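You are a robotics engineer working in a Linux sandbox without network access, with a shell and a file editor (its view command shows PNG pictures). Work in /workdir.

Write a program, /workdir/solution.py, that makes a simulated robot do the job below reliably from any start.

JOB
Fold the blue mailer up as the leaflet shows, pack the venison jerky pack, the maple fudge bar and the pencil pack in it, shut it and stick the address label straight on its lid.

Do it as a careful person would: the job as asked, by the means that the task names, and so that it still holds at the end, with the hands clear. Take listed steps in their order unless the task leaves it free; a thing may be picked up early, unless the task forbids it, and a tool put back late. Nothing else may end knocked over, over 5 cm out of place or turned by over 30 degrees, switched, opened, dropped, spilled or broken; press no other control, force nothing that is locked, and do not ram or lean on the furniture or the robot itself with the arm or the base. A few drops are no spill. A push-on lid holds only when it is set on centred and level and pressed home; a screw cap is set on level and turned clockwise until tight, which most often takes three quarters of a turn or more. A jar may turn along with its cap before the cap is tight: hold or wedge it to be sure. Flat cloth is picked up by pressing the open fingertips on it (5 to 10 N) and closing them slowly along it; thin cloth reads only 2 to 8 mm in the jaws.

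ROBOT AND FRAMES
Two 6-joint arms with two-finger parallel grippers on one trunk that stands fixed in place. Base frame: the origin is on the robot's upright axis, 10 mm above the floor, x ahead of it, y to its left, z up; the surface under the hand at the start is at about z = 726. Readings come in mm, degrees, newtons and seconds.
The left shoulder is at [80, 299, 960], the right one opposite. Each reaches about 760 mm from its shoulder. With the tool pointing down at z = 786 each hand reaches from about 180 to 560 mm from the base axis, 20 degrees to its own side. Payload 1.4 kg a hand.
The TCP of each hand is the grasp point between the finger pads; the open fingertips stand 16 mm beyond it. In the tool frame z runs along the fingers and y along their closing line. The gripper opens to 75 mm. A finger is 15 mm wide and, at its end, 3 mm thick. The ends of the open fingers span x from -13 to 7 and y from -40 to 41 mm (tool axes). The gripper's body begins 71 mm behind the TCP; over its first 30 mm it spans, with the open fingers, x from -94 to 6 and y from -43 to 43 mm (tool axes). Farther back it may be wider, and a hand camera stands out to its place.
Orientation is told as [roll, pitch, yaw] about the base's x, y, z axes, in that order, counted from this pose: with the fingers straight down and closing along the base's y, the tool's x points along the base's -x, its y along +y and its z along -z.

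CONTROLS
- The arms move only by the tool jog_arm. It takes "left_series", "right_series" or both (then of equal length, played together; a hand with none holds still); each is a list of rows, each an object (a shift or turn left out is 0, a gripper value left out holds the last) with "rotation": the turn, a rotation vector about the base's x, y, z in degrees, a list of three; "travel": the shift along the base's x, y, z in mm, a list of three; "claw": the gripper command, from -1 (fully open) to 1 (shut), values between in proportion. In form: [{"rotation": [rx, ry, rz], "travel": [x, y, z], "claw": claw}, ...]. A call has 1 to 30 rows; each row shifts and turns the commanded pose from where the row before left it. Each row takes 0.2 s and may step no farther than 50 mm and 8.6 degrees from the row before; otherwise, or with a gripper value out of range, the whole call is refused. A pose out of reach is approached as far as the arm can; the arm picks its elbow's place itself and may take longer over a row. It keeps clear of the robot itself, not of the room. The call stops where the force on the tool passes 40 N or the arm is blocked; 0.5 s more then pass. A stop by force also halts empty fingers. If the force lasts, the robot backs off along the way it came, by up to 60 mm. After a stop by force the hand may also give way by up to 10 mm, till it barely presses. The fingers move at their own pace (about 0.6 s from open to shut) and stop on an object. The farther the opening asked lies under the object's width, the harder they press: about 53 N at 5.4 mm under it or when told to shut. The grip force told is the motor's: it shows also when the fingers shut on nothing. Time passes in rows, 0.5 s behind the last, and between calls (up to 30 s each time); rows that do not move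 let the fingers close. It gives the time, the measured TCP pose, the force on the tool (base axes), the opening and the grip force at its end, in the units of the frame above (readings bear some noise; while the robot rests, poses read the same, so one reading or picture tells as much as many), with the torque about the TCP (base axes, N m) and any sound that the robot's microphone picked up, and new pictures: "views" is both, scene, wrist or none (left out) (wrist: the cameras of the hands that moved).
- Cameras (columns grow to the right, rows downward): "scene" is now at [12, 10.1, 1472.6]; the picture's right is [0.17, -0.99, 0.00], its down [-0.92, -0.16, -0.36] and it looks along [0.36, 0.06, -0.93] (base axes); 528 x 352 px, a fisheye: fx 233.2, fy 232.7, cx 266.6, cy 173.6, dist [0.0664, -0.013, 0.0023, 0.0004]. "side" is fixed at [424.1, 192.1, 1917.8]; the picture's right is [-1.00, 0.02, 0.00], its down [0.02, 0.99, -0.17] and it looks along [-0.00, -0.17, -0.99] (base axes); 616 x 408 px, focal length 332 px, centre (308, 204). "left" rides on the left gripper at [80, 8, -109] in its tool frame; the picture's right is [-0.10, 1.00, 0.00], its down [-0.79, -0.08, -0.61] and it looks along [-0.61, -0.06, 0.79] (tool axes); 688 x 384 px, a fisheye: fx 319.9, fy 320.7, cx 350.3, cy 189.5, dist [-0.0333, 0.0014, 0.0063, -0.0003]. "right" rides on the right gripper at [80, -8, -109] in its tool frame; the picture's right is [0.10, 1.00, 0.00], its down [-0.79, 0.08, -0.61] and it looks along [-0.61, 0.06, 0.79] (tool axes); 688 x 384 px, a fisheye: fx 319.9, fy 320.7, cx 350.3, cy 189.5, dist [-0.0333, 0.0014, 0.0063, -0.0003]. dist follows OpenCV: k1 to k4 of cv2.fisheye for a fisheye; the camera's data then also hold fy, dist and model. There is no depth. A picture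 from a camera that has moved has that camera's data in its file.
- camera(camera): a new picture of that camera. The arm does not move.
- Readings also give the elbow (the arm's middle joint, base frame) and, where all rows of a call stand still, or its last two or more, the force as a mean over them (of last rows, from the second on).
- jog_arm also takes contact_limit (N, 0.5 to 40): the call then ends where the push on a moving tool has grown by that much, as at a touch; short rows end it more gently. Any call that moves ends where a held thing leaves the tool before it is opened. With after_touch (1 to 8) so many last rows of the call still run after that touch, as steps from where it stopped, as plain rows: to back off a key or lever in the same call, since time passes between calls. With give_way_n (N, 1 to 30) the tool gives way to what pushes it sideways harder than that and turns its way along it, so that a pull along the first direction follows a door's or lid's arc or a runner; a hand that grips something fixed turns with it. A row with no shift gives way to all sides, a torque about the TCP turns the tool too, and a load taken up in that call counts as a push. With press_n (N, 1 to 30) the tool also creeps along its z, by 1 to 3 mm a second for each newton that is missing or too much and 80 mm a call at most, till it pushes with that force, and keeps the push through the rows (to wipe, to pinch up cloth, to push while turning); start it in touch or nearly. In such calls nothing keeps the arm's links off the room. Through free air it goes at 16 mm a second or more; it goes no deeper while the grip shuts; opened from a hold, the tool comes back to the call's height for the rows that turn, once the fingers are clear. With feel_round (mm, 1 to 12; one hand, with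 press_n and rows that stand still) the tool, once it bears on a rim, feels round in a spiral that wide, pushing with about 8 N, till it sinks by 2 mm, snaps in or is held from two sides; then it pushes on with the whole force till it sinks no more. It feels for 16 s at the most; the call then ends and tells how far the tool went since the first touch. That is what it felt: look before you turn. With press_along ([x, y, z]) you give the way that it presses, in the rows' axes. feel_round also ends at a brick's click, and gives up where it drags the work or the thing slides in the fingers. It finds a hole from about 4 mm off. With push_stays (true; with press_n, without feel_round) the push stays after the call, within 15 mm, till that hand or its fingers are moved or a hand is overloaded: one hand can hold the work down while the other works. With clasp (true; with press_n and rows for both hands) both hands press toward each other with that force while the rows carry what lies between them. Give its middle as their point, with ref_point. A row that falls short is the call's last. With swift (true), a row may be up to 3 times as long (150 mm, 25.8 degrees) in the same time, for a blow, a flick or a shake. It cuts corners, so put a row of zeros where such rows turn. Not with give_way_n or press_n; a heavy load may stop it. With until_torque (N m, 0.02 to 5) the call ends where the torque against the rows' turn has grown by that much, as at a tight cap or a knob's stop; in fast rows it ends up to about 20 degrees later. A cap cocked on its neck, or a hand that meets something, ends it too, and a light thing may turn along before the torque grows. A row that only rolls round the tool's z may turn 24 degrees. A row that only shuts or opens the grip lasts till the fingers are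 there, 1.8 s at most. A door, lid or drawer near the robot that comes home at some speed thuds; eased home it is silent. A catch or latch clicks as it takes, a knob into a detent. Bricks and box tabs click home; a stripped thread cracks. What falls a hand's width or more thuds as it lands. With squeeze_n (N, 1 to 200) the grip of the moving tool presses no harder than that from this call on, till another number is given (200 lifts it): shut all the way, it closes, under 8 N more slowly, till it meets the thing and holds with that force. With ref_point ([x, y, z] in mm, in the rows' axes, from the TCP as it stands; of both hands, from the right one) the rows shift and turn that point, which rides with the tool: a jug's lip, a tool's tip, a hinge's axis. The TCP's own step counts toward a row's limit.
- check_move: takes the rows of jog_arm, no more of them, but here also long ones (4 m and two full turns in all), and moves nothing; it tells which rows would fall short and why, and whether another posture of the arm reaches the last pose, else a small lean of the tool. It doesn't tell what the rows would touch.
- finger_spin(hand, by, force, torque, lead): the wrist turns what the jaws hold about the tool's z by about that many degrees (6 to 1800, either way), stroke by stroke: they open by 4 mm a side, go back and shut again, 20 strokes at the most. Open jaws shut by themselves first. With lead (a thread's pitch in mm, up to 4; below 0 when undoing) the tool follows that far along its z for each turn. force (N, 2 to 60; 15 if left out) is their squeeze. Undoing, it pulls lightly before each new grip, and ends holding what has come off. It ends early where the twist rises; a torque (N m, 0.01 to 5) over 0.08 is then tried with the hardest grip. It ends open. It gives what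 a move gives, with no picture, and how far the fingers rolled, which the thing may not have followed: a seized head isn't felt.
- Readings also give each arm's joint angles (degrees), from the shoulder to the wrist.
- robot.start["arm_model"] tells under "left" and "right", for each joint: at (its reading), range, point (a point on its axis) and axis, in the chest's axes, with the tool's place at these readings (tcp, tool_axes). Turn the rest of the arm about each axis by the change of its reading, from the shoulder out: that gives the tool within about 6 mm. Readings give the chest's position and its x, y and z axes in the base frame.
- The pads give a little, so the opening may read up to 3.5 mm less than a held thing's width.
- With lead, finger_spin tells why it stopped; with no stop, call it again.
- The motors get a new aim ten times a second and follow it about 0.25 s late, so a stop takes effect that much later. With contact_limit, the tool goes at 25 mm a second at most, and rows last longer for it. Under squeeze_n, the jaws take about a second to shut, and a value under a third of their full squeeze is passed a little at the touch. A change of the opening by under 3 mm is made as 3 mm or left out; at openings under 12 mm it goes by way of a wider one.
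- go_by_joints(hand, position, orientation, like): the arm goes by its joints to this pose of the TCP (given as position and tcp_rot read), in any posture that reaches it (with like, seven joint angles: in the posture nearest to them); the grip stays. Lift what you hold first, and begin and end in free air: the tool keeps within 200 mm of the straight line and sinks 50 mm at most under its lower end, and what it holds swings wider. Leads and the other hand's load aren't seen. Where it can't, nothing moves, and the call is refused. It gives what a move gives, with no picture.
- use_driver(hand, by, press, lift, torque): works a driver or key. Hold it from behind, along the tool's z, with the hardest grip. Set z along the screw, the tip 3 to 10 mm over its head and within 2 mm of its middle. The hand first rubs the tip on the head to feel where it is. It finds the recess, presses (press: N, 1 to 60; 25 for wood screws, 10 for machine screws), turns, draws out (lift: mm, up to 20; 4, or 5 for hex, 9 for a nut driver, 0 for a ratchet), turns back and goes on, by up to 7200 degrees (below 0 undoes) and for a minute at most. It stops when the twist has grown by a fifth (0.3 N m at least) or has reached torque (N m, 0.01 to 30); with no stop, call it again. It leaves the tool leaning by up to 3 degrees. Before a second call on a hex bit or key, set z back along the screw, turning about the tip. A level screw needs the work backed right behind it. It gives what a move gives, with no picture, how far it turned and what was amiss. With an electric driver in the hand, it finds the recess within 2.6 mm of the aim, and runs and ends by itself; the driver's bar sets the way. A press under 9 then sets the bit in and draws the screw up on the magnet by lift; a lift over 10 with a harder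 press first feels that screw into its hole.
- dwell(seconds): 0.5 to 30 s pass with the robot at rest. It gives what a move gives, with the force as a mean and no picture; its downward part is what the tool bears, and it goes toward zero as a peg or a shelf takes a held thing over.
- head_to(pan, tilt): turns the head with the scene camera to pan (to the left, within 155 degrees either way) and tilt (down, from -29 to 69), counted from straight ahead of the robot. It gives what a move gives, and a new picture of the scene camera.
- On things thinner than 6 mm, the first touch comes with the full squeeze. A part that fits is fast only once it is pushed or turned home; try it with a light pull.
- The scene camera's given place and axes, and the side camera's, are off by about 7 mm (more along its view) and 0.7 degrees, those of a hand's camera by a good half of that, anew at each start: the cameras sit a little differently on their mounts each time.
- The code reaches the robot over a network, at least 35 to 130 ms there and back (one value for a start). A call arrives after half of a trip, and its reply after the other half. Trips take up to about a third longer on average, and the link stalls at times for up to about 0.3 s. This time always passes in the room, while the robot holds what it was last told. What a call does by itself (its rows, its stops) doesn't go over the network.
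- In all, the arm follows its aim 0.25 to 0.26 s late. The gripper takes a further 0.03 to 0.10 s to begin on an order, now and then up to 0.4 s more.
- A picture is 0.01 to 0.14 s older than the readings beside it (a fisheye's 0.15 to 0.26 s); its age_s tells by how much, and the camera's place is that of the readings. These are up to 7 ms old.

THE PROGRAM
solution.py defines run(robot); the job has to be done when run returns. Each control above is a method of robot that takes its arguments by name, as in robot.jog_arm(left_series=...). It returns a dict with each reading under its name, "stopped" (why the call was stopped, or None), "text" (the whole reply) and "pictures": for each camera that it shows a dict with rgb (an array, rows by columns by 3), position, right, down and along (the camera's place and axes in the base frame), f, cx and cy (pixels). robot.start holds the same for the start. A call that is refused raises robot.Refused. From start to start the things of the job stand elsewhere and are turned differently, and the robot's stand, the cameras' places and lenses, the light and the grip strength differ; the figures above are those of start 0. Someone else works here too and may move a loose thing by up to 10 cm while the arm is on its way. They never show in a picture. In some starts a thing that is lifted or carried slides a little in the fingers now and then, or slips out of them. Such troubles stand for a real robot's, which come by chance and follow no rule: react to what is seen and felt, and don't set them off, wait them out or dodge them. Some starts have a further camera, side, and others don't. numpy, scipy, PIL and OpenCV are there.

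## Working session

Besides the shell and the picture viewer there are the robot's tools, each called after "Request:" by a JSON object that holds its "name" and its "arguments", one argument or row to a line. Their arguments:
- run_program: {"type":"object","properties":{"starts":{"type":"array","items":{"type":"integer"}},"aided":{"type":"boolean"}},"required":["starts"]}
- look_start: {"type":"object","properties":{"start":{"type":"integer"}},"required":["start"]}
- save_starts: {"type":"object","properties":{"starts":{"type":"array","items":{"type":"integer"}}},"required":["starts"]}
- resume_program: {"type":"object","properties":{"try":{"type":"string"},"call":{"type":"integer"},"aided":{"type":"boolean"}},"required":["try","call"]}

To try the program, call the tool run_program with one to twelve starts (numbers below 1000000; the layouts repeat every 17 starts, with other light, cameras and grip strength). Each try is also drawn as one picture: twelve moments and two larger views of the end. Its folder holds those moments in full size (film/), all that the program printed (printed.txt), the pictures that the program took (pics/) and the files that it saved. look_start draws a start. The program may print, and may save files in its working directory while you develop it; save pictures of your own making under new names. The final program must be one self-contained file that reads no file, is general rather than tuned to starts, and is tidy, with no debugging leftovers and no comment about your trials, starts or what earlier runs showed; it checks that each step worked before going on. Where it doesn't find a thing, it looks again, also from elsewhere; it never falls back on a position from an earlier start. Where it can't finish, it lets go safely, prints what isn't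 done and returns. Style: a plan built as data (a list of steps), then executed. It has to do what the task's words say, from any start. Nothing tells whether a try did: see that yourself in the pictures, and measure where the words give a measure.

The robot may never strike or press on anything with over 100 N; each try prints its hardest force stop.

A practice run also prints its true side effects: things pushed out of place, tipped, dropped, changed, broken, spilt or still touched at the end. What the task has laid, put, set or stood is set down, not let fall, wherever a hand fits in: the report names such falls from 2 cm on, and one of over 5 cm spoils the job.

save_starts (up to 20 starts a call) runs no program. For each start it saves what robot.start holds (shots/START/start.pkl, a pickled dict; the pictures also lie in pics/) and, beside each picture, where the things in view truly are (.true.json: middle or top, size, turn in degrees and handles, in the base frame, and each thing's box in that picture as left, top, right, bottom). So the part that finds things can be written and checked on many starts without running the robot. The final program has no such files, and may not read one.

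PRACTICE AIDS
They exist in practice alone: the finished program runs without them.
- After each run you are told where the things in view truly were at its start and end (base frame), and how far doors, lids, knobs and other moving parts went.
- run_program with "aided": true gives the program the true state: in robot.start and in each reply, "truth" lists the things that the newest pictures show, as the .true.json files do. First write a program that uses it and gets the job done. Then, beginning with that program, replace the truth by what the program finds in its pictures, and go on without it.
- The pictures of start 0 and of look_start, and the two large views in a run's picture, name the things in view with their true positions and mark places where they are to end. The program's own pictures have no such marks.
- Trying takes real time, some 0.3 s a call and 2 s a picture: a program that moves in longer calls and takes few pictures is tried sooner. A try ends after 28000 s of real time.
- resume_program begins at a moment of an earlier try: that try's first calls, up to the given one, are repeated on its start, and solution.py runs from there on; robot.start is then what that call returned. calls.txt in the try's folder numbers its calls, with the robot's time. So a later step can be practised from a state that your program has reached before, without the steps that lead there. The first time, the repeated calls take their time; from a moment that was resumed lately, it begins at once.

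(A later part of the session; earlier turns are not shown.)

```bash
cd /workdir && cat src/b_see.py
```

```text
# ---------------------------------------------------------------- pictures

EDGE_ON = 0.1  # the sine of the flattest angle at which a panel's blue face still shows
MAP_PITCH = 4.0
MAP = np.dstack(np.meshgrid(np.arange(100, 900, MAP_PITCH), np.arange(-720, 720, MAP_PITCH), 0, indexing="ij"))


def grown(mask, pixels):
    """The mask grown by so many pixels, or shrunk where that is negative."""
    kernel = cv2.getStructuringElement(cv2.MORPH_ELLIPSE, (2 * abs(pixels) + 1,) * 2)
    return (cv2.dilate if pixels > 0 else cv2.erode)(np.uint8(mask), kernel) > 0


class View:
    """One picture, with the camera's place as far as it is known."""

    def __init__(self, side, picture, reading=None, push=None, cast=1.0):
        self.side, self.picture, self.reading, self.push = side, picture, reading, push
        gains = np.array([cast, 1, 1 / cast])
        self.rgb = cv2.GaussianBlur(np.float32(np.minimum(picture["rgb"] * gains, 255 * gains.min())), (0, 0), 0.6)
        red, blue = self.rgb[..., 0], self.rgb[..., 2]
        self.contrast = blue - red
        self.blueness = self.contrast / (blue + red + 20)
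        self.focal = np.array([picture["f"], picture.get("fy", picture["f"])])
        self.centre = np.array([picture["cx"], picture["cy"]])
        self.lens = np.r_[picture["dist"][::-1], 1]
        self.wobble = np.zeros(6)
        self.eye, self.axes = given_pose(picture)

    def project(self, points):
        local = (points - self.eye) @ self.axes
        radius = norm(local[..., :2]) + 1e-9
        angle = np.minimum(np.arctan2(radius, local[..., 2]), 1.6)
        return self.centre + self.focal * local[..., :2] * (angle * np.polyval(self.lens, angle ** 2) / radius)[..., None]

    def rays(self, pixels):
        flat = (pixels - self.centre) / self.focal
        table = np.linspace(0, 1.6, 200)
        angle = np.interp(norm(flat), table * np.polyval(self.lens, table ** 2), table)[..., None]
        return np.concatenate([unit(flat) * np.sin(angle), np.cos(angle)], axis=-1) @ self.axes.T

    def on_level(self, pixels, z):
        rays = self.rays(pixels)
        return self.eye + rays * (z - self.eye[2]) / np.minimum(rays[..., 2:], -1e-3)

    def sample(self, image, pixels):
        return map_coordinates(image, [pixels[..., 1], pixels[..., 0]], order=1, mode="nearest")

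    def mask_robot(self, balls):
        """Mark the pixels that show the room and not the robot, and of those the card's."""
        rows, columns = self.contrast.shape
        pixels = np.dstack(np.meshgrid(np.arange(1.5, columns, 4), np.arange(1.5, rows, 4)))
        rays = self.rays(pixels)
        centres = balls[:, :3] - self.eye
        far = norm(centres) > balls[:, 3] + 30
        cones = np.sqrt(1 - (balls[far, 3] / norm(centres[far])) ** 2)
        clear = (rays @ unit(centres[far]).T < cones).all(-1) & (norm(pixels - self.centre) < columns / 2)
        if self.eye[2] > PLATE[1, 2]:
            clear &= self.on_level(pixels, PLATE[1, 2])[..., 0] > PLATE[1, 0] + 10
        self.clear = np.kron(cv2.erode(np.uint8(clear), np.ones((3, 3))), np.ones((4, 4))) > 0
        _, patches, stats, _ = cv2.connectedComponentsWithStats(np.uint8(self.blueness > 0.19))
        areas = np.r_[0, stats[1:, cv2.CC_STAT_AREA]]
        self.card = (areas > areas.max() / 12)[patches] & self.clear

    def shows(self, points):
        pixels = self.project(points)
        framed = ((pixels > 5) & (pixels < np.array(self.clear.shape[::-1]) - 6)).all(-1)
        return framed & (self.sample(np.uint8(self.clear), pixels) > 0)

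    def colour_cast(self):
        """The gain of red over blue that gives the card its usual colour."""
        blue = self.blueness[self.card]
        return float(np.exp(np.arctanh(np.median(blue)) - np.arctanh(0.33))) if len(blue) > 2000 else 1.0

    def from_above(self, image, z):
        """The image as a map of the level z, and where the map is valid."""
        points = MAP + [0, 0, z]
        return cv2.remap(image, np.float32(self.project(points)), None, cv2.INTER_LINEAR), self.shows(points)

    def outline_mask(self, rots, offsets):
        mask = np.zeros(self.contrast.shape, np.uint8)
        for panel, rot, offset in zip(PANELS.values(), rots, offsets):
            corners = self.project(offset + panel.outline @ rot[:, :2].T)
            cv2.fillPoly(mask, [np.int32(corners * 16)], 1, shift=4)
        return mask > 0

    def expected_blue(self, rots, offsets):
        covered = np.zeros(self.contrast.shape, np.uint8)
        for part, corners in COVERS.items():
            pixels = self.project(offsets[PARTS.index(part)] + corners @ rots[PARTS.index(part)].T)
            cv2.fillConvexPoly(covered, cv2.convexHull(np.int32(pixels)), 1)
        return self.outline_mask(rots, offsets) & self.clear & (self.card | (covered == 0))

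    def match_edges(self, rots, offsets, reach):
        """Look up to `reach` pixels across each visible card edge for where the blue ends.

        Returns the samples' numbers, their places, the pixels gained per mm of their
        shift, and the pixels to the edge found (NaN where there is none).
        """
        rot = rots[EDGE_PANEL]
        middle = offsets[EDGE_PANEL] + np.einsum("nij,nj->ni", rot, EDGE_POINT)
        outward = np.einsum("nij,nj->ni", rot, EDGE_NORMAL)
        sight = unit(middle - self.eye)
        facing = -(sight * rot[:, :, 2]).sum(1)
        across = unit(np.cross(sight, np.cross(rot[:, :, 2], outward))) * np.sign(facing)[:, None]
        face = rot[:, :, 2] * np.sign(facing)[:, None]
        points = middle + CARD / 2 * np.where(EDGE_CUT[:, None], face, across)
        pixels = self.project(points)
        slope = np.stack([self.project(points + step) - pixels for step in np.eye(3)], axis=-1)
        along = np.einsum("nij,nj->ni", slope, np.cross(rot[:, :, 2], outward))
        normal = unit(along[:, ::-1] * [1, -1])
        normal *= np.sign(np.einsum("ni,nij,nj->n", normal, slope, across))[:, None]
        gain = np.einsum("ni,nij->nj", normal, slope)
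        scale = norm(gain)

        def depth_at(pixels_out):
            return card_depth(self.eye, unit(middle + across * (pixels_out / scale)[:, None] - self.eye), rots, offsets)

        rim = -CARD * scale * (face * across).sum(1) * EDGE_CUT
        free = np.isinf(depth_at(0.5 * scale)) & np.isinf(depth_at(CARD * scale + 2))
        on_card = ~free & (rim > 0.9) & (depth_at(0 * scale) > norm(middle - self.eye) - 4)
        backed = np.isfinite(depth_at(-np.maximum(rim, 0) / 2 - 3))
        index = np.flatnonzero((free | on_card) & backed & self.shows(points))

        steps = np.arange(-reach - 3, reach + 3.1, 0.5)
        line = pixels[index, None] + steps[:, None] * normal[index, None]
        blueness = self.sample(self.blueness, line)
        fall = -np.gradient(self.sample(self.contrast, line), axis=1)
        before, peak, after = fall[:, 5:-7], fall[:, 6:-6], fall[:, 7:-5]
        inner, outer = blueness[:, 1:-11], np.minimum(blueness[:, 8:-4], blueness[:, 10:-2])
        limit = np.where(free[index, None], 0.3 * inner, inner - 0.12)
        valid = (inner > 0.17) & (outer < limit) & (peak > 1.5) & (peak >= before) & (peak > after)
        places = steps[6:-6] + 0.25 * (before - after) / np.minimum(before - 2 * peak + after, -1e-3)
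        places += np.where(free, 0, np.hypot(rim / 2, 0.9) - rim / 2)[index, None]
        best = np.where(valid, abs(places), np.inf).argmin(1)
        found = np.where(valid.any(1), places[np.arange(len(index)), best], np.nan)
        return index, points[index], gain[index], found


def given_pose(picture):
    axes = Rotation.from_matrix(np.array([picture["right"], picture["down"], picture["along"]]).T)
    return np.array(picture["position"], float), axes.as_matrix()


# ---------------------------------------------------------------- what is where

class Belief:
    """A Kalman filter over the errors of arms and cameras and the state of the mailer.

    Each camera has 28 entries: the 21 errors of its arm (see error_terms), the shift
    and turn of its mount and the bias of its edges.  They are followed by the
    mailer's x, y, z and yaw and by the angles of its creases.
    """
    CAMERA = 28
    POSE = 3 * CAMERA
    CREASES = POSE + 4
    SIZE = CREASES + len(PARTS) - 1
    WOBBLE = np.array([0.8, 0.8, 0.8, 0.18, 0.18, 0.18])

    def __init__(self, mounts):
        self.mounts = mounts
        self.mean = np.r_[np.zeros(self.POSE), 360, 0, 735, -90, np.zeros(len(PARTS) - 1)]
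        hand = np.r_[0.4, 0.4, 0.7, 3.5, 1.2, 2.5, 0.01, 0.02, 0.06, 0.15, 0.3, 0.2, 0.01, 0.01, 0.01, 0.08, 0.08, 0.08,
                     4, 4, 3, 3, 3, 6, 0.5, 0.5, 0.5, 0.2]
        head = np.r_[np.ones(21), 6, 6, 12, 0.7, 0.7, 0.7, 0.2]
        spread = np.diag(np.r_[hand, head, hand, 30, 30, 30, 5, np.full(len(PARTS) - 1, 0.05)])
        for side in SIDES:
            first = self.CAMERA * (side + 1)
            self.mean[first + 6:first + 18] = 0, 0.04, 0.11, 0.22, 0.1, 0.1, 0, 0, 0, 0.08, 0.07, 0.05
            spread[first + 18:first + 21, first:first + 6] = -jacobian(forward(side, MID_POSTURE))[:3] * hand[:6]
        self.cov = spread @ spread.T

    @property
    def frame(self):
        return Frame(self.mean[self.POSE:self.POSE + 3], self.mean[self.POSE + 3])

    @property
    def table(self):
        return self.mean[self.POSE + 2]

    def slot(self, part):
        return self.CREASES + PARTS.index(part) - 1

    def angle(self, part):
        return self.mean[self.slot(part)]

    def poses(self):
        return panel_poses(self.frame, self.mean[self.CREASES:])

    def assume(self, slot, value, doubt):
        self.mean[slot] = value
        self.cov[slot, :] = self.cov[:, slot] = 0
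        self.cov[slot, slot] = doubt ** 2

    def expect(self, part, angle, doubt):
        self.assume(self.slot(part), angle, doubt)

    def expect_at(self, frame, doubt=8.0):
        for k, value, scale in ((0, frame.origin[0], 1), (1, frame.origin[1], 1), (3, frame.yaw, 0.4)):
            self.assume(self.POSE + k, value, doubt * scale)

    def loosen(self, place, angle):
        self.expect_at(self.frame, place)
        for part in PARTS[1:]:
            self.expect(part, self.angle(part), angle if abs(self.angle(part)) > 3 else 0.5)

    def fix_errors(self):
        for slot in [*range(self.POSE), self.POSE + 2]:
            self.assume(slot, self.mean[slot], 1e-3)

    def errors(self, side):
        return self.mean[self.CAMERA * (side + 1):][:self.CAMERA]

    def error_terms(self, side, joints, push):
        """How much each joint is ahead of its reading per unit of each error: per joint
        an offset, a bend under load and a play, and then a shift of the whole hand."""
        arm = forward(side, joints)
        loads = joint_loads(arm, push)
        shift = np.linalg.pinv(jacobian(arm))[:, :3]
        shift /= max(1, abs(shift @ self.errors(side)[18:21]).max() / 8.6)
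        return np.hstack([np.eye(6), np.diag(loads), np.diag(np.tanh(loads / 0.05)), shift])

    def to_reading(self, side, joints, push):
        return joints - self.error_terms(side, joints, push) @ self.errors(side)[:21]

    def from_reading(self, side, reading, push):
        joints = reading
        for _ in range(6):
            joints = joints + reading - self.to_reading(side, joints, push)
        return joints

    def leeway(self, side, joints, hand):
        """The mm that a posture leaves to the joints' ends and to the robot's body, in truth and as the robot reads it."""
        reading = self.to_reading(side, joints, np.zeros(3))
        balls = np.vstack([placed(hand, *forward(side, angles)[:2]) for angles in (joints, reading)])
        return joint_margin(reading), body_gaps(balls).min() - 3

    def place(self, view):
        """Put the view's camera where it is believed to be; returns its twist per entry."""
        own, twists = self.errors(view.side), np.zeros((6, self.CAMERA))
        if view.side == HEAD:
            eye, axes = given_pose(view.picture)
        else:
            joints = self.from_reading(view.side, view.reading, view.push)
            arm = forward(view.side, joints)
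            eye, axes = arm.tcp + arm.rot @ self.mounts[view.side][0], arm.rot @ self.mounts[view.side][1]
            twists[:, :21] = turns(arm.axes, arm.points) @ self.error_terms(view.side, joints, view.push)
        mount = own[21:27] + view.wobble
        view.eye, view.axes = eye + axes @ mount[:3], axes @ from_rotvec(mount[3:])
        twists[:, 21:27] = np.hstack([shifts(axes.T), turns(axes.T, view.eye)])
        return twists

    def search(self, view, yaws):
        """Put the mailer where its outline covers the blue of the picture best; returns how well."""
        score = np.float32(np.where(view.card, 1, -1) * view.clear)
        bordered = cv2.copyMakeBorder(score, *[80] * 4, cv2.BORDER_CONSTANT)

        def outline(pose):
            return view.outline_mask(*panel_poses(Frame([*pose[:2], self.table], pose[2]), self.mean[self.CREASES:]))

        def cover(pose):
            return score[outline(pose)].sum()

        def slid(yaw):
            mask = np.uint8(outline([*self.frame.origin[:2], yaw]))
            x, y, width, height = cv2.boundingRect(mask)
            match = cv2.matchTemplate(bordered, np.float32(mask[y:y + height, x:x + width]), cv2.TM_CCORR)
            shift = np.subtract(cv2.minMaxLoc(match)[3], (x + 80, y + 80))
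            return np.array([*view.on_level(view.project(self.frame.origin) + shift, self.table)[:2], yaw])

        guesses = sorted(map(slid, self.frame.yaw + yaws), key=cover)[-6:]
        best = max((climb(cover, guess, [24, 24, 8], 1) for guess in guesses), key=cover)
        self.expect_at(Frame([*best[:2], self.table], wrap(best[2] + 90) - 90), 15)
        return score[outline(best)].mean()

    def agreement(self, views):
        """The share of the blue and of the mailer's outline that lie on each other."""
        poses = self.poses()
        masks = [(view.expected_blue(*poses), view.card) for view in views]
        return (sum((a & b).sum() for a, b in masks) + 500) / (sum((a | b).sum() for a, b in masks) + 500)

    def scan(self, views, part, angles):
        """Set a crease to the angle that the pictures bear out best."""
        expected, scores = self.angle(part), []
        for angle in angles:
            self.mean[self.slot(part)] = angle
            found = np.concatenate([view.match_edges(*self.poses(), 3)[3] for view in views])
            edges = np.nansum(1.3 - (found / 4) ** 2) - 0.3 * len(found)
            scores.append(edges + 1000 * self.agreement(views) - 0.05 * abs(angle - expected))
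        self.expect(part, angles[np.argmax(scores)], 4)

    def panel_twists(self, rots, offsets):
        twists = np.zeros((len(PARTS), 6, self.SIZE - self.POSE))
        twists[0, :, :4] = np.hstack([shifts(np.eye(3)), turns([0, 0, 1.0], offsets[0])])
        for k, panel in enumerate(PANELS.values()):
            if panel.parent:
                twists[k] = twists[PARTS.index(panel.parent)]
                twists[k, :, 3 + k] = turns(rots[k] @ panel.axis, offsets[k] + rots[k] @ panel.pivot)[:, 0]
        if self.angle("back") < TIPPED:
            back = PARTS.index("back")
            twists[:, :, 3 + back] = twists[back, :, 3 + back] - twists[:, :, 3 + back]
        return twists

    def update(self, views, reach=16.0):
        """Fit the state to the card's edges in the views; returns the share of edges that fit."""
        prior = np.r_[self.mean, np.zeros(6 * len(views))]
        firmness = np.diag(np.r_[np.zeros(self.SIZE), np.tile(self.WOBBLE ** -2, len(views))])
        firmness[:self.SIZE, :self.SIZE] = np.linalg.inv(self.cov)
        state = np.concatenate([self.mean] + [view.wobble for view in views])
        for pixels in np.r_[reach, np.geomspace(reach, 2.5, int(2.5 * np.log(reach / 2.5)) + 2), 2.5]:
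            rots, offsets = self.poses()
            panel_twists = self.panel_twists(rots, offsets)
            normal, pull = firmness.copy(), firmness @ (prior - state)
            fits = []
            for number, view in enumerate(views):
                camera_twists = self.place(view)
                index, points, gain, found = view.match_edges(
                    rots, offsets, max(2, pixels / 3) if view.side == HEAD else pixels)
                miss = found - self.errors(view.side)[27]
                noise = np.hypot(0.4, 0.5 * norm(gain))
                facing = (unit(points - view.eye) * rots[EDGE_PANEL[index], :, 2]).sum(1)
                fits.append((abs(miss) < 2.5 * noise)[abs(facing) > EDGE_ON])
                wrench = np.hstack([np.cross(points, gain), gain])
                first = self.CAMERA * (view.side + 1)
                slopes = np.zeros((len(index), len(state)))
                slopes[:, first:first + self.CAMERA] = -wrench @ camera_twists
                slopes[:, first + 27] = 1
                slopes[:, self.POSE:self.SIZE] = np.einsum("ni,nij->nj", wrench, panel_twists[EDGE_PANEL[index]])
                slopes[:, self.SIZE + 6 * number:][:, :6] = slopes[:, first + 21:first + 27]
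                spread = np.maximum(noise, pixels / (12 if view.side == HEAD else 4))
                weight = np.nan_to_num(0.3 / (spread ** 2 + miss ** 2 / 2))
                normal += slopes.T @ (slopes * weight[:, None])
                pull += slopes.T @ (weight * np.nan_to_num(miss))
            state += np.linalg.solve(normal, pull)
            self.mean = state[:self.SIZE].copy()
            for view, wobble in zip(views, state[self.SIZE:].reshape(-1, 6)):
                view.wobble = wobble.copy()
        self.cov = np.linalg.inv(normal)[:self.SIZE, :self.SIZE]
        for view in views:
            self.place(view)
        fits = np.concatenate(fits)
        return fits.sum() / max(len(fits), 30)

    def try_update(self, views, reach, least):
        """Update, but only if at least that share of the edges then fits."""
        before = self.mean.copy(), self.cov
        fitted = self.update(views, reach) >= least
        if not fitted:
            self.mean, self.cov = before
        return fitted


def read_pose(reply, side):
    rot = Rotation.from_euler("xyz", reply[NAME[side] + "_tcp_rot"], degrees=True).as_matrix() @ TOOL_DOWN
    return np.array(reply[NAME[side] + "_position"], float), rot
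```

```bash
cd /workdir && cat src/d_things.py
```

```text
# ---------------------------------------------------------------- the other things

Thing = namedtuple("Thing", "name size hues saturation", defaults=(None, None))
PACKS = [Thing("venison jerky pack", (118, 46, 16), (4, 29), 0.33),
         Thing("maple fudge bar", (100, 42, 16), (36, 66), 0.45),
         Thing("pencil pack", (95, 46, 16), (90, 170), 0.2)]
LABEL = Thing("address label", (62, 85))
TRAY_FLOOR, TRAY_HEIGHT = 4, 20
TRAY_BAY = [-82, -52], [82, 52]  # corners of the tray's part round a pack, in the pack's frame
LABEL_LEVEL, FEEDER_HEIGHT, LEAFLET_HEIGHT = 74, 82, 260
FEEDER = [-58, -48], [75, 110]  # corners of the feeder in the frame of its label


def hsv(rgb):
    return cv2.split(cv2.cvtColor(rgb / 255, cv2.COLOR_RGB2HSV))


def patches(mask):
    """The mask's connected parts, the largest first."""
    count, numbers = cv2.connectedComponents(np.uint8(mask))
    return sorted((numbers == number for number in range(1, count)), key=np.sum, reverse=True)


def filled(mask):
    return cv2.fillConvexPoly(np.uint8(mask), cv2.convexHull(cv2.findNonZero(np.uint8(mask))), 1) > 0


def region(frame, low, high):
    """The part of the map that a rectangle in this frame covers."""
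    local = frame.to_local(MAP)[..., :2]
    return ((local > low) & (local < high)).all(-1)


def table_layout(view, belief, packs=()):
    """The outline of the table's top, and all that is on it but the mailer.
    The white tray can be lost in glare, so it is told by the frames of the packs on it."""
    rgb, shown = view.from_above(view.rgb, belief.table)
    card = grown(view.from_above(np.uint8(view.outline_mask(*belief.poses())), belief.table)[0], 3)
    shown &= ~card
    hue, saturation, value = hsv(rgb)
    beside = grown(card, 10) & shown
    value, saturation = value / np.median(value[beside]), saturation / np.median(saturation[beside])
    wood = shown & (abs(hue - np.median(hue[beside])) < 20) & (abs(saturation - 1.1) < 0.55) & (value > 0.72)
    white = shown & (saturation < 1) & (value > 0.9)
    top = filled(patches(grown(grown(wood | white | card, -6), 6))[0] & ~card)
    things = grown(grown(shown & ~wood & top, -1), 1)
    grey = (value < 0.8) & (np.ptp(rgb, axis=-1) < 0.3 * rgb.max(-1) + 5)
    feeder = filled(patches(grown(grown(things & grey & (MAP[..., 0] < 650), -2), 2))[0])
    label = find_label(view, belief.table + LABEL_LEVEL, grown(feeder, 15))
    if label:
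        feeder |= region(label, *FEEDER)
    tray = filled(sum(region(pack, *TRAY_BAY) for pack in packs)) if packs else np.zeros_like(feeder)
    things &= ~grown(feeder, 4) & ~grown(tray, 4)
    printed = grown(things & (rgb.min(-1) < 0.8 * np.median(rgb.min(-1)[beside])) & grown(top, -5), -1)
    heights = np.maximum(FEEDER_HEIGHT * feeder, TRAY_HEIGHT * tray)
    for patch in patches(things & grown(printed, 24)):  # white that is far from any print is glare
        if (patch & printed).sum() > 120 and patch[-10:].any():  # what stands up hides the table behind it
            heights = np.maximum(heights, LEAFLET_HEIGHT * filled(patch))
    return cv2.convexHull(np.float32(MAP[top][:, :2])), Clutter(heights, belief.table)


def within(outline, point):
    """How far a point lies inside an outline."""
    return cv2.pointPolygonTest(outline, (float(point[0]), float(point[1])), True)


def pack_colour(view, pack, share=1.0):
    """Where the picture has the pack's hue and at least this share of its least saturation."""
    hue, saturation, value = hsv(view.rgb)
    mask = (hue > pack.hues[0]) & (hue < pack.hues[1]) & (saturation > share * pack.saturation) & (value > 0.12)
    return np.uint8(grown(grown(grown(mask & view.clear, 2), -3), 1))


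def pack_outlines(view, pack):
    """Outlines of distinct, mostly unhidden patches of the pack's colour, each with its saturation."""
    in_the_open = grown(np.pad(view.clear, 1), -2)[1:-1, 1:-1]
    for share in (1.2, 1, 0.8, 0.62):  # bright light pales the colours
        for contour in cv2.findContours(pack_colour(view, pack, share), cv2.RETR_EXTERNAL, cv2.CHAIN_APPROX_NONE)[0]:
            pixels = contour[:, 0]
            inside = cv2.fillPoly(np.zeros(in_the_open.shape, np.uint8), [pixels], 1) > 0
            saturation = np.percentile(hsv(view.rgb[None, inside])[1], 70)
            if saturation > 1.25 * share * pack.saturation and in_the_open[pixels[:, 1], pixels[:, 0]].mean() > 0.6:
                yield pixels, saturation


def find_pack(view, pack, foot, table):
    """The frame of a pack that lies on this level, or None.  If a hand's
    camera shows that it stands on its long edge, the frame is raised to its middle."""
    length, width, height = pack.size
    ways = np.array([rot_z(angle)[:2, 0] for angle in range(0, 360, 10)]).T
    found = []
    for pixels, saturation in pack_outlines(view, pack):
        outline = np.float32(view.on_level(pixels, foot + height / 2)[:, :2])
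        (x, y), (a, b), yaw = cv2.minAreaRect(outline)
        if not (0.7 < max(a, b) / length < 1.4 and 0.4 < cv2.contourArea(outline) / (length * width) < 2.2):
            continue
        scale = np.sqrt(cv2.contourArea(pixels) / cv2.contourArea(outline))
        extents = (pixels @ ways).max(0) + 0.5
        steep = unit(view.eye - [x, y, foot])[2] > 0.45

        def misses(pose, corners):
            return ((view.project(Frame([*pose[:2], foot], pose[2]).to_base(corners)) @ ways).max(0) - extents) / scale

        for across, tall, rise in ((width, height, 0), (height, width, width / 2)):
            corners = lattice([-length / 2, -across / 2, 0], [length / 2, across / 2, tall], 25)
            fit = least_squares(misses, [x, y, yaw + 90 * (b > a)], loss="soft_l1", f_scale=2, args=[corners])
            miss = np.mean(abs(fit.fun))
            if steep and miss < 3 + 1.5 / scale and within(table, fit.x) > 15 and not (rise and view.side == HEAD):
                found.append((miss + rise / 8 - 15 * saturation, rise, *fit.x))
    if not found:
        return None
    _, rise, x, y, yaw = min(found)
    return Frame([x, y, foot + rise], yaw)


def label_guesses(image, shown, where, yaws, count=4):
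    """Poses (x, y, yaw) at which a view from above has a light patch of the label's size in a darker border."""
    (width, length), reach, scores = LABEL.size, 20, []
    darkest, brightest = image * shown, np.maximum(image, np.float32(~shown))
    around = MAP[:2 * reach + 1, :2 * reach + 1] - MAP[reach, reach]
    for yaw in yaws:
        u, v, _ = np.moveaxis(around @ rot_z(yaw), -1, 0)
        beyond = np.maximum(abs(u) - width / 2, abs(v) - length / 2)
        border = (beyond > 1) & (beyond < 16) & (v > -8)
        inside = cv2.filter2D(darkest, -1, (beyond < 0) / np.sum(beyond < 0))
        outside = [cv2.filter2D(brightest, -1, border * part / np.sum(border * part)) for part in (u < -30, u > 30, v > 40)]
        scores.append(inside - np.max(outside, axis=0))
    best, turn = np.max(scores, axis=0), np.argmax(scores, axis=0)
    for _ in range(count):
        cell = cv2.minMaxLoc(best, np.uint8(shown & where))[3][::-1]
        yield np.array([*MAP[cell][:2], yaws[turn[cell]]])
        where = where & (norm(MAP - MAP[cell]) > 30)


def find_label(view, level, where, yaws=range(-170, -9, 8)):
    """The frame of the label, whose far part lies on something dark at this level, or None."""
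    width, length = LABEL.size
    light = view.rgb[..., 0] / np.percentile(view.rgb[..., 0][view.clear], 95)
    rim = np.array([(s * width / 2, v, 0, s, 0, 0) for s in SIDES for v in np.arange(-6, 40, 3)]
                   + [(u, length / 2, 0, 0, 1, 0) for u in np.arange(-27, 28, 3)])

    def steps(pose, blur):
        frame = Frame([*pose[:2], level], pose[2])
        offsets = np.linspace(-blur, blur, 8)
        pixels = view.project(frame.to_base(rim[:, None, :3] + offsets[:, None] * rim[:, None, 3:]))
        return view.sample(light, pixels) @ -np.sign(offsets) / 4

    found = []
    for pose in label_guesses(*view.from_above(np.float32(light), level), where, yaws):
        for blur in (8, 3):
            pose = climb(lambda trial: steps(trial, blur).mean(), pose, [3, 3, 4], 0.1)
        found.append((np.percentile(steps(pose, 7), 25), *pose))
    contrast, x, y, yaw = max(found)
    return Frame([x, y, level], yaw) if contrast > 0.13 else None
```

```bash
cd /workdir && cat src/e_job.py | head -400
```

```text
# ---------------------------------------------------------------- carrying out a plan

# A step makes its acts from what is known by then.  It is done when the creases named in
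# `folds` are seen within their ranges and its `test`, if any, holds.  The steps after a
# `vital` one cannot do without it.  Earlier steps that it `rests_on` are done again if they come undone.
# It `sweeps` card through the given balls, for which there has to be room.
Step = namedtuple("Step", "name acts folds test vital rests_on sweeps", defaults=({}, None, True, (), NO_BALLS))
Act = namedtuple("Act", "verb arguments options")
Hold = namedtuple("Hold", "thing aim frame")
ATTEMPTS = 9
UNREADABLE = ValueError, IndexError, cv2.error  # raised by a picture that lacks what is looked for
SLIP, TRAIL = 0.15, 13
ROOM = Frame([0, 0, 0], -90)


def act(verb, *arguments, **options):
    return Act(verb, arguments, options)


def verbs(names):
    """For each of these methods of Job, a function that writes a call to it down as an act."""
    return [partial(act, name) for name in names.split()]


def aims_of(acts, frame=None):
    """The aims of those acts that work in the given frame, or else on the mailer."""
    for verb, arguments, options in acts:
        if verb == "until":
            yield from aims_of(arguments[1], frame)
        elif verb in ("move", "travel") and options.get("frame") is frame:
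            for step in arguments:
                yield from [step] if isinstance(step, Aim) else step


class Needs:
    """The reach and the room that acts need round the mailer, and round the other things that they work on."""

    def __init__(self, acts, swept=NO_BALLS):
        self.swept = swept
        self.choices = [[*map(Needs, ways)] for verb, ways, _ in acts if verb == "either"]
        self.elsewhere = [arm_balls(forward(aim.side, joints_for(aim, frame)[0]), hand_balls(round(aim.jaws)))
                          for frame in {options["frame"] for _, _, options in acts if "frame" in options}
                          for aim in aims_of(acts, frame) if aim.rot is not None]
        self.hands = []
        for side in SIDES:
            aims = itertools.accumulate(
                [Aim(side, jaws=0, point=TIP), *[aim for aim in aims_of(acts) if aim.side == side]],
                lambda before, aim: Aim(*[old if new is None else new for old, new in zip(before, aim)]))
            poses = [(np.vstack([hand_balls(round(aim.jaws)), WRIST_LINK]), aim.at - aim.rot @ aim.point, aim.rot)
                     for aim in aims if aim.at is not None and aim.rot is not None]
            if poses:
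                balls = np.vstack([placed(*pose) for pose in poses])
                kept = np.unique(balls // 10, axis=0, return_index=True)[1]
                self.hands.append((side, *map(np.array, zip(*poses)), balls[kept], kept // len(poses[0][0])))

    def spare(self, frame, rig):
        """How many mm are left at the tightest place."""
        spares = [rig.room_for(placed(self.swept, frame.origin, frame.axes)) if len(self.swept) else 100]
        spares += [max(way.spare(frame, rig) for way in ways) for ways in self.choices]
        if self.elsewhere:
            spares.append(rig.card_gap(np.vstack(self.elsewhere), frame) - 15)
        for side, shapes, tcps, rots, balls, owners in self.hands:
            balls = placed(balls, frame.origin, frame.axes)
            joints, margins = inverse(side, frame.to_base(tcps), frame.axes @ rots)
            spares += [margins.min(), (rig.clutter.distance(balls[:, :3]) - balls[:, 3]).min()]
            for tight in {joint_margin(joints).argmin(), owners[body_gaps(balls).argmin()]}:
                spares += rig.belief.leeway(side, joints[tight], shapes[tight])
        return min(spares)


class Course(namedtuple("Course", "start end bow")):
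    """The mailer's way from one frame to another, with how far it bows aside in its middle."""

    def at(self, share):
        start, end, bow = self
        origin = start.origin + share * (end.origin - start.origin) + 4 * share * max(0, 1 - share) * bow
        return Frame(origin, start.yaw + share * wrap(end.yaw - start.yaw))

    def up_to(self, share):
        return Course(self.start, self.at(share), share ** 2 * self.bow)

    def carry(self, aim, share, **more):
        """Where a hand that holds the mailer at the aim is at this share of the way, in the start's frame."""
        start, frame = self.start, self.at(share)
        return aim._replace(at=start.to_local(frame.to_base(aim.at)), rot=rot_z(frame.yaw - start.yaw) @ aim.rot, **more)

    def lifting(self, aim):
        """The aims for jaws that close on the mailer at the given one, take it along just off the table, and open again."""
        return [aim, *[self.carry(raised(aim, 4), share, jaws=0, pace=10) for share in np.linspace(0, 1, 5)],
                self.carry(aim, 1, jaws=0, rows=3), self.carry(aim, 1, rows=3)]

    def dragging(self, aim):
        """The aims for a fingertip that drags the mailer along from the given one.
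        It slips more when it pushes than when it pulls, and the soft arm trails behind."""
        aims = [self.carry(aim, share, pace=7) for share in np.linspace(0, 1 + SLIP, 5)]
        places = np.array([some.at for some in aims])
        places[1:, 1] += 2 * SLIP * np.maximum(np.diff(places[:, 1]), 0).cumsum()
        lead = TRAIL * (places[-1] - places[0]) / max(8, norm(places[-1] - places[0]))
        led = [some._replace(at=place + lead) for some, place in zip(aims, places)]
        return [aim, *led, led[-1], aims[-1]._replace(at=places[-1], rows=2)]


def apart(a, b):
    """By about how many mm a thing of the mailer's size differs between two frames."""
    return norm(a.origin - b.origin) + 2 * abs(wrap(a.yaw - b.yaw))


class Job(Rig):
    def __init__(self, robot):
        super().__init__(robot)
        self.table = None
        self.places = {}
        self.doubted = []  # the places at which the hands' cameras missed the mailer during this step
        self.confirmed = None  # a place at which a hand's camera missed a thing, and a second look found it
        self.facts = set()
        self.set_down = set()  # the things that were let go of in their places
        self.attempts = 0  # at the present step, before the present one
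        self.taken = None  # the hold on a thing that is being carried
        self.earlier = self.views = None  # the belief and the pictures of the last look at the mailer

    # ---- looking

    def overview(self):
        self.travel(*[Aim(side, [side * 530, 240, 940], hold_rot(-side * 50), 0, TIP) for side in SIDES], frame=ROOM)
        return self.picture(HEAD)

    def find_blank(self):
        for pan in (0, 25, -25):
            self.call("head_to", pan=pan, tilt=66)
            view = self.overview()
            self.casts[HEAD] *= view.colour_cast()
            if self.belief.search(view, np.arange(-180, 180, 12)) > 0.3 and self.belief.update([view], 24) > 0.6:
                self.table, self.clutter = table_layout(view, self.belief)
                return
        raise Trouble("no flat blue mailer is to be seen")

    def viewpoints(self, side, frame, count=12):
        """Varied poses in which the hand's camera sees the blank, in an order that makes a short way."""
        clearance, (eye, axes) = self.clearance_test(side, 0), self.belief.mounts[side]
        found = []
        for u, v, z, turn, front, out in self.random.uniform([-40, -120, 75, -60, -20, -15],
                                                             [240, 130, 200, 100, 45, 40], (3000, 6)):
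            aim = Aim(side, [side * u, v, z], hold_rot(side * turn, front, side * out), 0, TIP)
            rot = frame.axes @ aim.rot
            tcp = frame.to_base(aim.at) - rot @ TIP
            joints, margin = inverse(side, tcp, rot)
            facing = rot @ axes[:, 2] @ unit(self.belief.frame.to_base([0, 60, 0]) - tcp - rot @ eye)
            if len(found) < count and margin > 24 and facing > 0.85 and clearance(joints) > 45:
                found.append((aim, joints))
        tour = [found.pop(np.argmax([aim.at[2] for aim, _ in found]))]
        while found:
            tour.append(found.pop(np.argmin([abs(joints - tour[-1][1]).max() for _, joints in found])))
        return [aim for aim, _ in tour]

    def calibrate(self):
        """Learn the errors of the arms from how their cameras see the flat blank."""
        belief = self.belief = Belief(self.belief.mounts)
        self.find_blank()
        for side in SIDES:
            frame, fits = self.stage(), []
            for aim in self.viewpoints(side, frame):
                self.travel(aim, frame=frame, room=35)
                view = self.picture(side)
                self.casts[side] *= view.colour_cast() ** (1 / (1 + len(fits)))
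                fits.append(belief.try_update([view], 50 if sum(fits) < 3 else 20, 0.7))
            if np.mean(fits) < 0.7:
                raise Trouble("the pictures of the blank do not agree with each other")
            view = self.overview()
            if belief.agreement([view]) < 0.88:
                raise Trouble("the blank has been moved")
        belief.fix_errors()
        self.table, self.clutter = table_layout(view, belief)
        self.note_places(view)
        for pack in PACKS:
            self.look_around(pack)
        self.table, self.clutter = table_layout(view, belief, [self.places[pack] for pack in PACKS])
        self.earlier = belief.mean.copy()
        self.facts.add("calibrated")

    def spot(self, thing, view):
        if thing is LABEL:
            return find_label(view, self.belief.table + LABEL_LEVEL, grown(self.clutter.heights == FEEDER_HEIGHT, 25))
        return find_pack(view, thing, self.belief.table + TRAY_FLOOR, self.table)

    def note_places(self, view, things=(*PACKS, LABEL)):
        self.places.update({thing: frame for thing in things if (frame := self.spot(thing, view))})

    def look_for(self, thing):
        """Find the things anew with the head's camera, and make sure of this one."""
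        self.places.clear()
        self.note_places(self.overview())
        self.look_around(thing)

    def look_around(self, thing):
        """Look with the hands' cameras from all over the table till the thing's place is known."""
        for side in SIDES[::-1] if thing is LABEL else SIDES:
            for u, v, turn in ((430, 330, 0), (330, 240, 0), (480, 230, 0), (380, 440, 0), (230, 350, 0), (170, 290, 90)):
                if thing not in self.places:
                    self.travel(Aim(side, [side * u, v, 940], hold_rot(side * turn, (v - 330) / 12), OPEN, TIP), frame=ROOM)
                    self.note_places(self.picture(side), [thing])
        if thing not in self.places:
            raise Trouble(f"the {thing.name} is nowhere to be seen")

    def sight(self, side, thing):
        """Check and sharpen a thing's place with the camera of the hand that is about to take it."""
        frame, seen = self.places[thing], self.spot(thing, self.picture(side))
        if seen:
            seen = self.places[thing] = Frame(seen.origin, frame.yaw + wrap(seen.yaw - frame.yaw, 180))
        elif frame is self.confirmed:
            return
        else:
            self.look_for(thing)
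            self.confirmed = self.places[thing] if norm(self.places[thing].origin - frame.origin) < 12 else None
        if not seen or apart(frame, seen) > 45 or abs(frame.origin[2] - seen.origin[2]) > 10:
            raise Trouble(f"the {thing.name} is not where it was")
        vars(frame).update(vars(seen))  # the acts that follow refer to this very frame

    def stage(self):
        """A frame near the mailer round which both hands can move freely."""
        return Frame(np.clip(self.belief.frame.origin, [350, -100, 0], [430, 100, np.inf]), -90)

    def peek(self, *sides):
        """Check and sharpen the mailer's place with the cameras of the hands that are about to touch it.
        Their view counts for less each time that a look with all three cameras has proved its doubt idle."""
        idle = sum(apart(frame, self.belief.frame) < 8 for frame in self.doubted)
        self.belief.loosen(4, 4)
        if not self.belief.try_update([self.picture(side) for side in sides], 20, 0.4 if idle else 0.55) and idle < 3:
            self.doubted.append(self.belief.frame)
            raise Trouble("the mailer does not show where it was")

    def inspect(self, parts=()):
        """Look at the mailer with all three cameras.  The creases of `parts` may be anywhere."""
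        self.travel(*[Aim(side, [side * 165, -30, 190], hold_rot(side * 75, 0, side * 20), 0, TIP) for side in SIDES],
                    frame=self.stage())
        belief, views = self.belief, [self.picture(side) for side in NAME]
        self.move([Aim(side, [side * 320, -30, 190], pace=40) for side in SIDES], frame=self.stage())
        expected, tried = belief.mean.copy(), []
        half_raised = [(self.earlier, {"back": angle}, True) for angle in (-38, 48) if "back" in parts]
        for guess, angles, widely in ((expected, {}, False), (expected, {}, True), (self.earlier, {}, True), *half_raised):
            belief.mean = guess.copy()
            self.expect(angles)
            if widely:
                belief.search(views[1], np.arange(-60, 61, 10))
                belief.update(views, 30)
                for part in [*parts] * min(2, len(parts)):
                    belief.scan(views, part, np.arange(-48, 141, 4))
            belief.loosen(8, 8)
            fit, agreement = belief.update(views, 24), belief.agreement(views)
            quality = min(fit + 0.1, agreement)
            tried.append((agreement + fit / 2 - 0.02 * widely, quality, belief.mean, belief.cov))
            if quality > 0.92:
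                break
        _, quality, belief.mean, belief.cov = max(tried, key=lambda entry: entry[0])
        if quality < 0.7:
            raise Trouble("the mailer does not look as it should")
        self.earlier, self.views = belief.mean.copy(), views

    # ---- keeping the mailer where the hands can work on it

    def easiest(self, aims, frame, lift=0):
        """The first of the aims with enough reach and room, or else the best, and the mm that it has to spare."""
        clearance = self.clearance_test(aims[0].side, aims[0].jaws)

        def spare(aim, place):
            joints, margin = joints_for(aim._replace(at=place), frame)
            return min(12, margin, *self.belief.leeway(aim.side, joints, hand_balls(round(aim.jaws))), clearance(joints) + 35)

        spares = [min(spare(aim, place) for place in (aim.at, aim.at + lift * UP, backed(aim, 120).at)) for aim in aims]
        return aims[np.argmax(spares)], max(spares)

    def better_place(self, needs, enough):
        """The course to a better place for the mailer, if the first of the coming needs is not met where it lies."""
        start = self.belief.frame
        card = np.pad(start.to_local(card_points(*self.belief.poses())), [(0, 0), (0, 1)])

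        def lying(frame):
            balls = placed(card, frame.origin, frame.axes)
            return min(self.room_for(balls), within(self.table, frame.origin) - 50)

        def freest(goal):
            """A course round the other things, and the mm that it has to spare."""
            tried = []
            for way in ((0, 0, 0), (-1, 0, 0), (0, -1, 0), (0, 1, 0), (1, 0, 0), (-1, -1, 0), (-1, 1, 0)):
                course = Course(start, goal, np.multiply(way, min(40, apart(start, goal) / 5)))
                spare = min(lying(course.at(share)) + 10 * (1 - share) for share in np.arange(0.1, 1, 0.15))
                tried.append((course, min(26, spare) - norm(course.bow) / 10))
                if spare > 23:
                    break
            return max(tried, key=lambda entry: entry[1])

        def frame_at(pose):
            return Frame([*pose[:2], start.origin[2]], pose[2])

        def merit(pose, ahead=len(needs)):
            """With nothing ahead, only a rough and quick one."""
            frame = frame_at(pose)
            spare = [freest(frame)[1] if ahead else 0, lying(frame), *[some.spare(frame, self) for some in needs[:ahead or 1]]]
            weights = np.r_[1, 1, 1, 0.12 * 0.8 ** np.arange(len(spare) - 3)]
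            askew = max(0, abs(frame.yaw + 90) - 45)
            return weights @ sum(np.clip(spare, -40 - 60 * (weights == 1), limit) for limit in (0, 8, 16, 26)) \
                - 0.05 * apart(start, frame) - 10 * askew

        if min(needs[0].spare(start, self), lying(start) + 5) > enough:
            return None
        here = np.array([*start.origin[:2], start.yaw])
        guesses = sorted(self.random.uniform([280, -220, -135], [480, 120, -45], (900, 3)), key=partial(merit, ahead=0))
        guesses = [here, *sorted(guesses[-40:], key=merit)[-3:]]
        best = max((climb(merit, guess, [20, 20, 8], 2) for guess in guesses), key=merit)
        return freest(frame_at(best))[0] if merit(best) > merit(here) + 8 else None

    def room_for(self, balls):
        """How far balls on the card stay from the other things and from the robot's body."""
        near = balls[balls[:, 0] < 200]
        return min((self.clutter.distance(balls[:, :3]) - balls[:, 3]).min(initial=100), body_gaps(near).min(initial=100))

    def card_gap(self, balls, frame):
        """How far balls would stay from the mailer if it were at this frame."""
        card = cKDTree(self.belief.frame.to_local(card_points(*self.belief.poses())))
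        return (card.query(frame.to_local(balls[:, :3]), distance_upper_bound=120)[0] - balls[:, 3]).min(initial=100)

    def make_room(self, steps):
        """Shift the mailer till the first of the steps fits, with an eye on the others."""
        needs = [Needs(step.acts(self), step.sweeps) for step in steps]
        for enough in (4, 2, 0, -2, -6):
            course = self.better_place(needs, enough)
            if not course:
                return
            self.shift(course)
            self.inspect()

    def haul(self, aims, acts):
        """Take the mailer, which is held at the aims, to where the acts fit, and carry them out."""
        course = self.better_place([Needs(acts)], 8)
        if course:
            self.belief.expect_at(course.end)
            self.move(*[[course.carry(aim, share, pace=6) for aim in aims] for share in np.linspace(0, 1, 7)[1:]],
                      frame=course.start)
        self.carry_out(acts)

    def handles(self, sides, spots, jaws, course):
        """For each hand the aims by which it can best take the mailer along
        from one of the spots, and the mm that the hands have to spare."""
        start = course.start
        card = start.to_local(card_points(*self.belief.poses()))
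        standing = cKDTree(np.vstack([card[card[:, 2] > spots[0][2] + 20], [0, 0, -500]]))

        def rated(aim):
            way = course.lifting(aim) if jaws else course.dragging(aim)
            needs = Needs([act("move", raised(aim, 45), *way, raised(way[-1], 45))])
            hand = placed(hand_balls(jaws), aim.at - aim.rot @ TIP, aim.rot)
            beside = (standing.query(hand[:, :3] + [[0 * UP], [45 * UP]])[0] - hand[:, 3]).min()
            arms = [arm_balls(forward(aim.side, joints_for(some, start)[0]), hand_balls(jaws)) for some in way[1:6:2]]
            return way, min(25, beside + 10, needs.spare(start, self)), arms

        def merit(choice):
            _, spares, arms = zip(*choice)
            spares = [*spares, *[min(25, *map(gap, *pair)) for pair in itertools.combinations(arms, 2)]]
            return min(spares) + 0.1 * sum(spares)

        options = [[rated(Aim(side, np.multiply(spot, [side, 1, 1]), hold_rot(side * turn, front, side * out), jaws, TIP))
                    for spot in spots for front in (0, 15, 30, -15)
                    for turn, out in ([(0, 0)] if jaws else itertools.product((0, 40, 80), (5, 20)))] for side in sides]
        ways, spares, _ = zip(*max(itertools.product(*options), key=merit))
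        return ways, min(spares)

    def shift(self, course):
        """Take the mailer along the course by its side walls, or else slide it with fingertips pressed on it."""
        belief, move = self.belief, partial(self.move, frame=course.start)
        shut = belief.angle("lid") > 30
        walls = [side for side in SIDES if belief.angle(("outer", side)) > 80 and not shut]
        flat = [(150, 0, 8), (115, 25, 8), (215, 0, 8), (60, 0, 8), *([(70, 165, 8)] if belief.angle("back") < 10 else [])]
        for course in [course.up_to(share) for share in (1, 0.6, 0.35)]:
            ways, spare = (self.handles(walls, [(95, -5, 52), (95, -35, 52)], 34, course) if walls else
                           self.handles(SIDES, [(72, 25, 82)] if shut else flat, 0, course))
            if spare > 0 and (walls or apart(course.start, course.end) < 150):  # a long slide strays too far
                break
        first, *onward, last = zip(*ways)
        self.travel(*[raised(aim, 45) for aim in first])
        self.peek(*[aim.side for aim in first])
        move([aim._replace(pace=12) for aim in first])
        if walls:
            self.grip(walls, 200, (5, 13), "a side wall")
        belief.expect_at(course.end)
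        if walls:
            move(*onward, last, [raised(aim, 45, pace=30) for aim in last])
            return
        move([aim._replace(rows=6) for aim in first], *onward, last, press_n=3, press_along=[0, 0, -1])
        move([raised(aim, 45, pace=30) for aim in last])
        for side in SIDES:
            self.settle(side)

    # ---- the other acts

    def expect(self, angles):
        for part, angle in angles.items():
            self.belief.expect(part, angle, 8)

    def note(self, fact):
```

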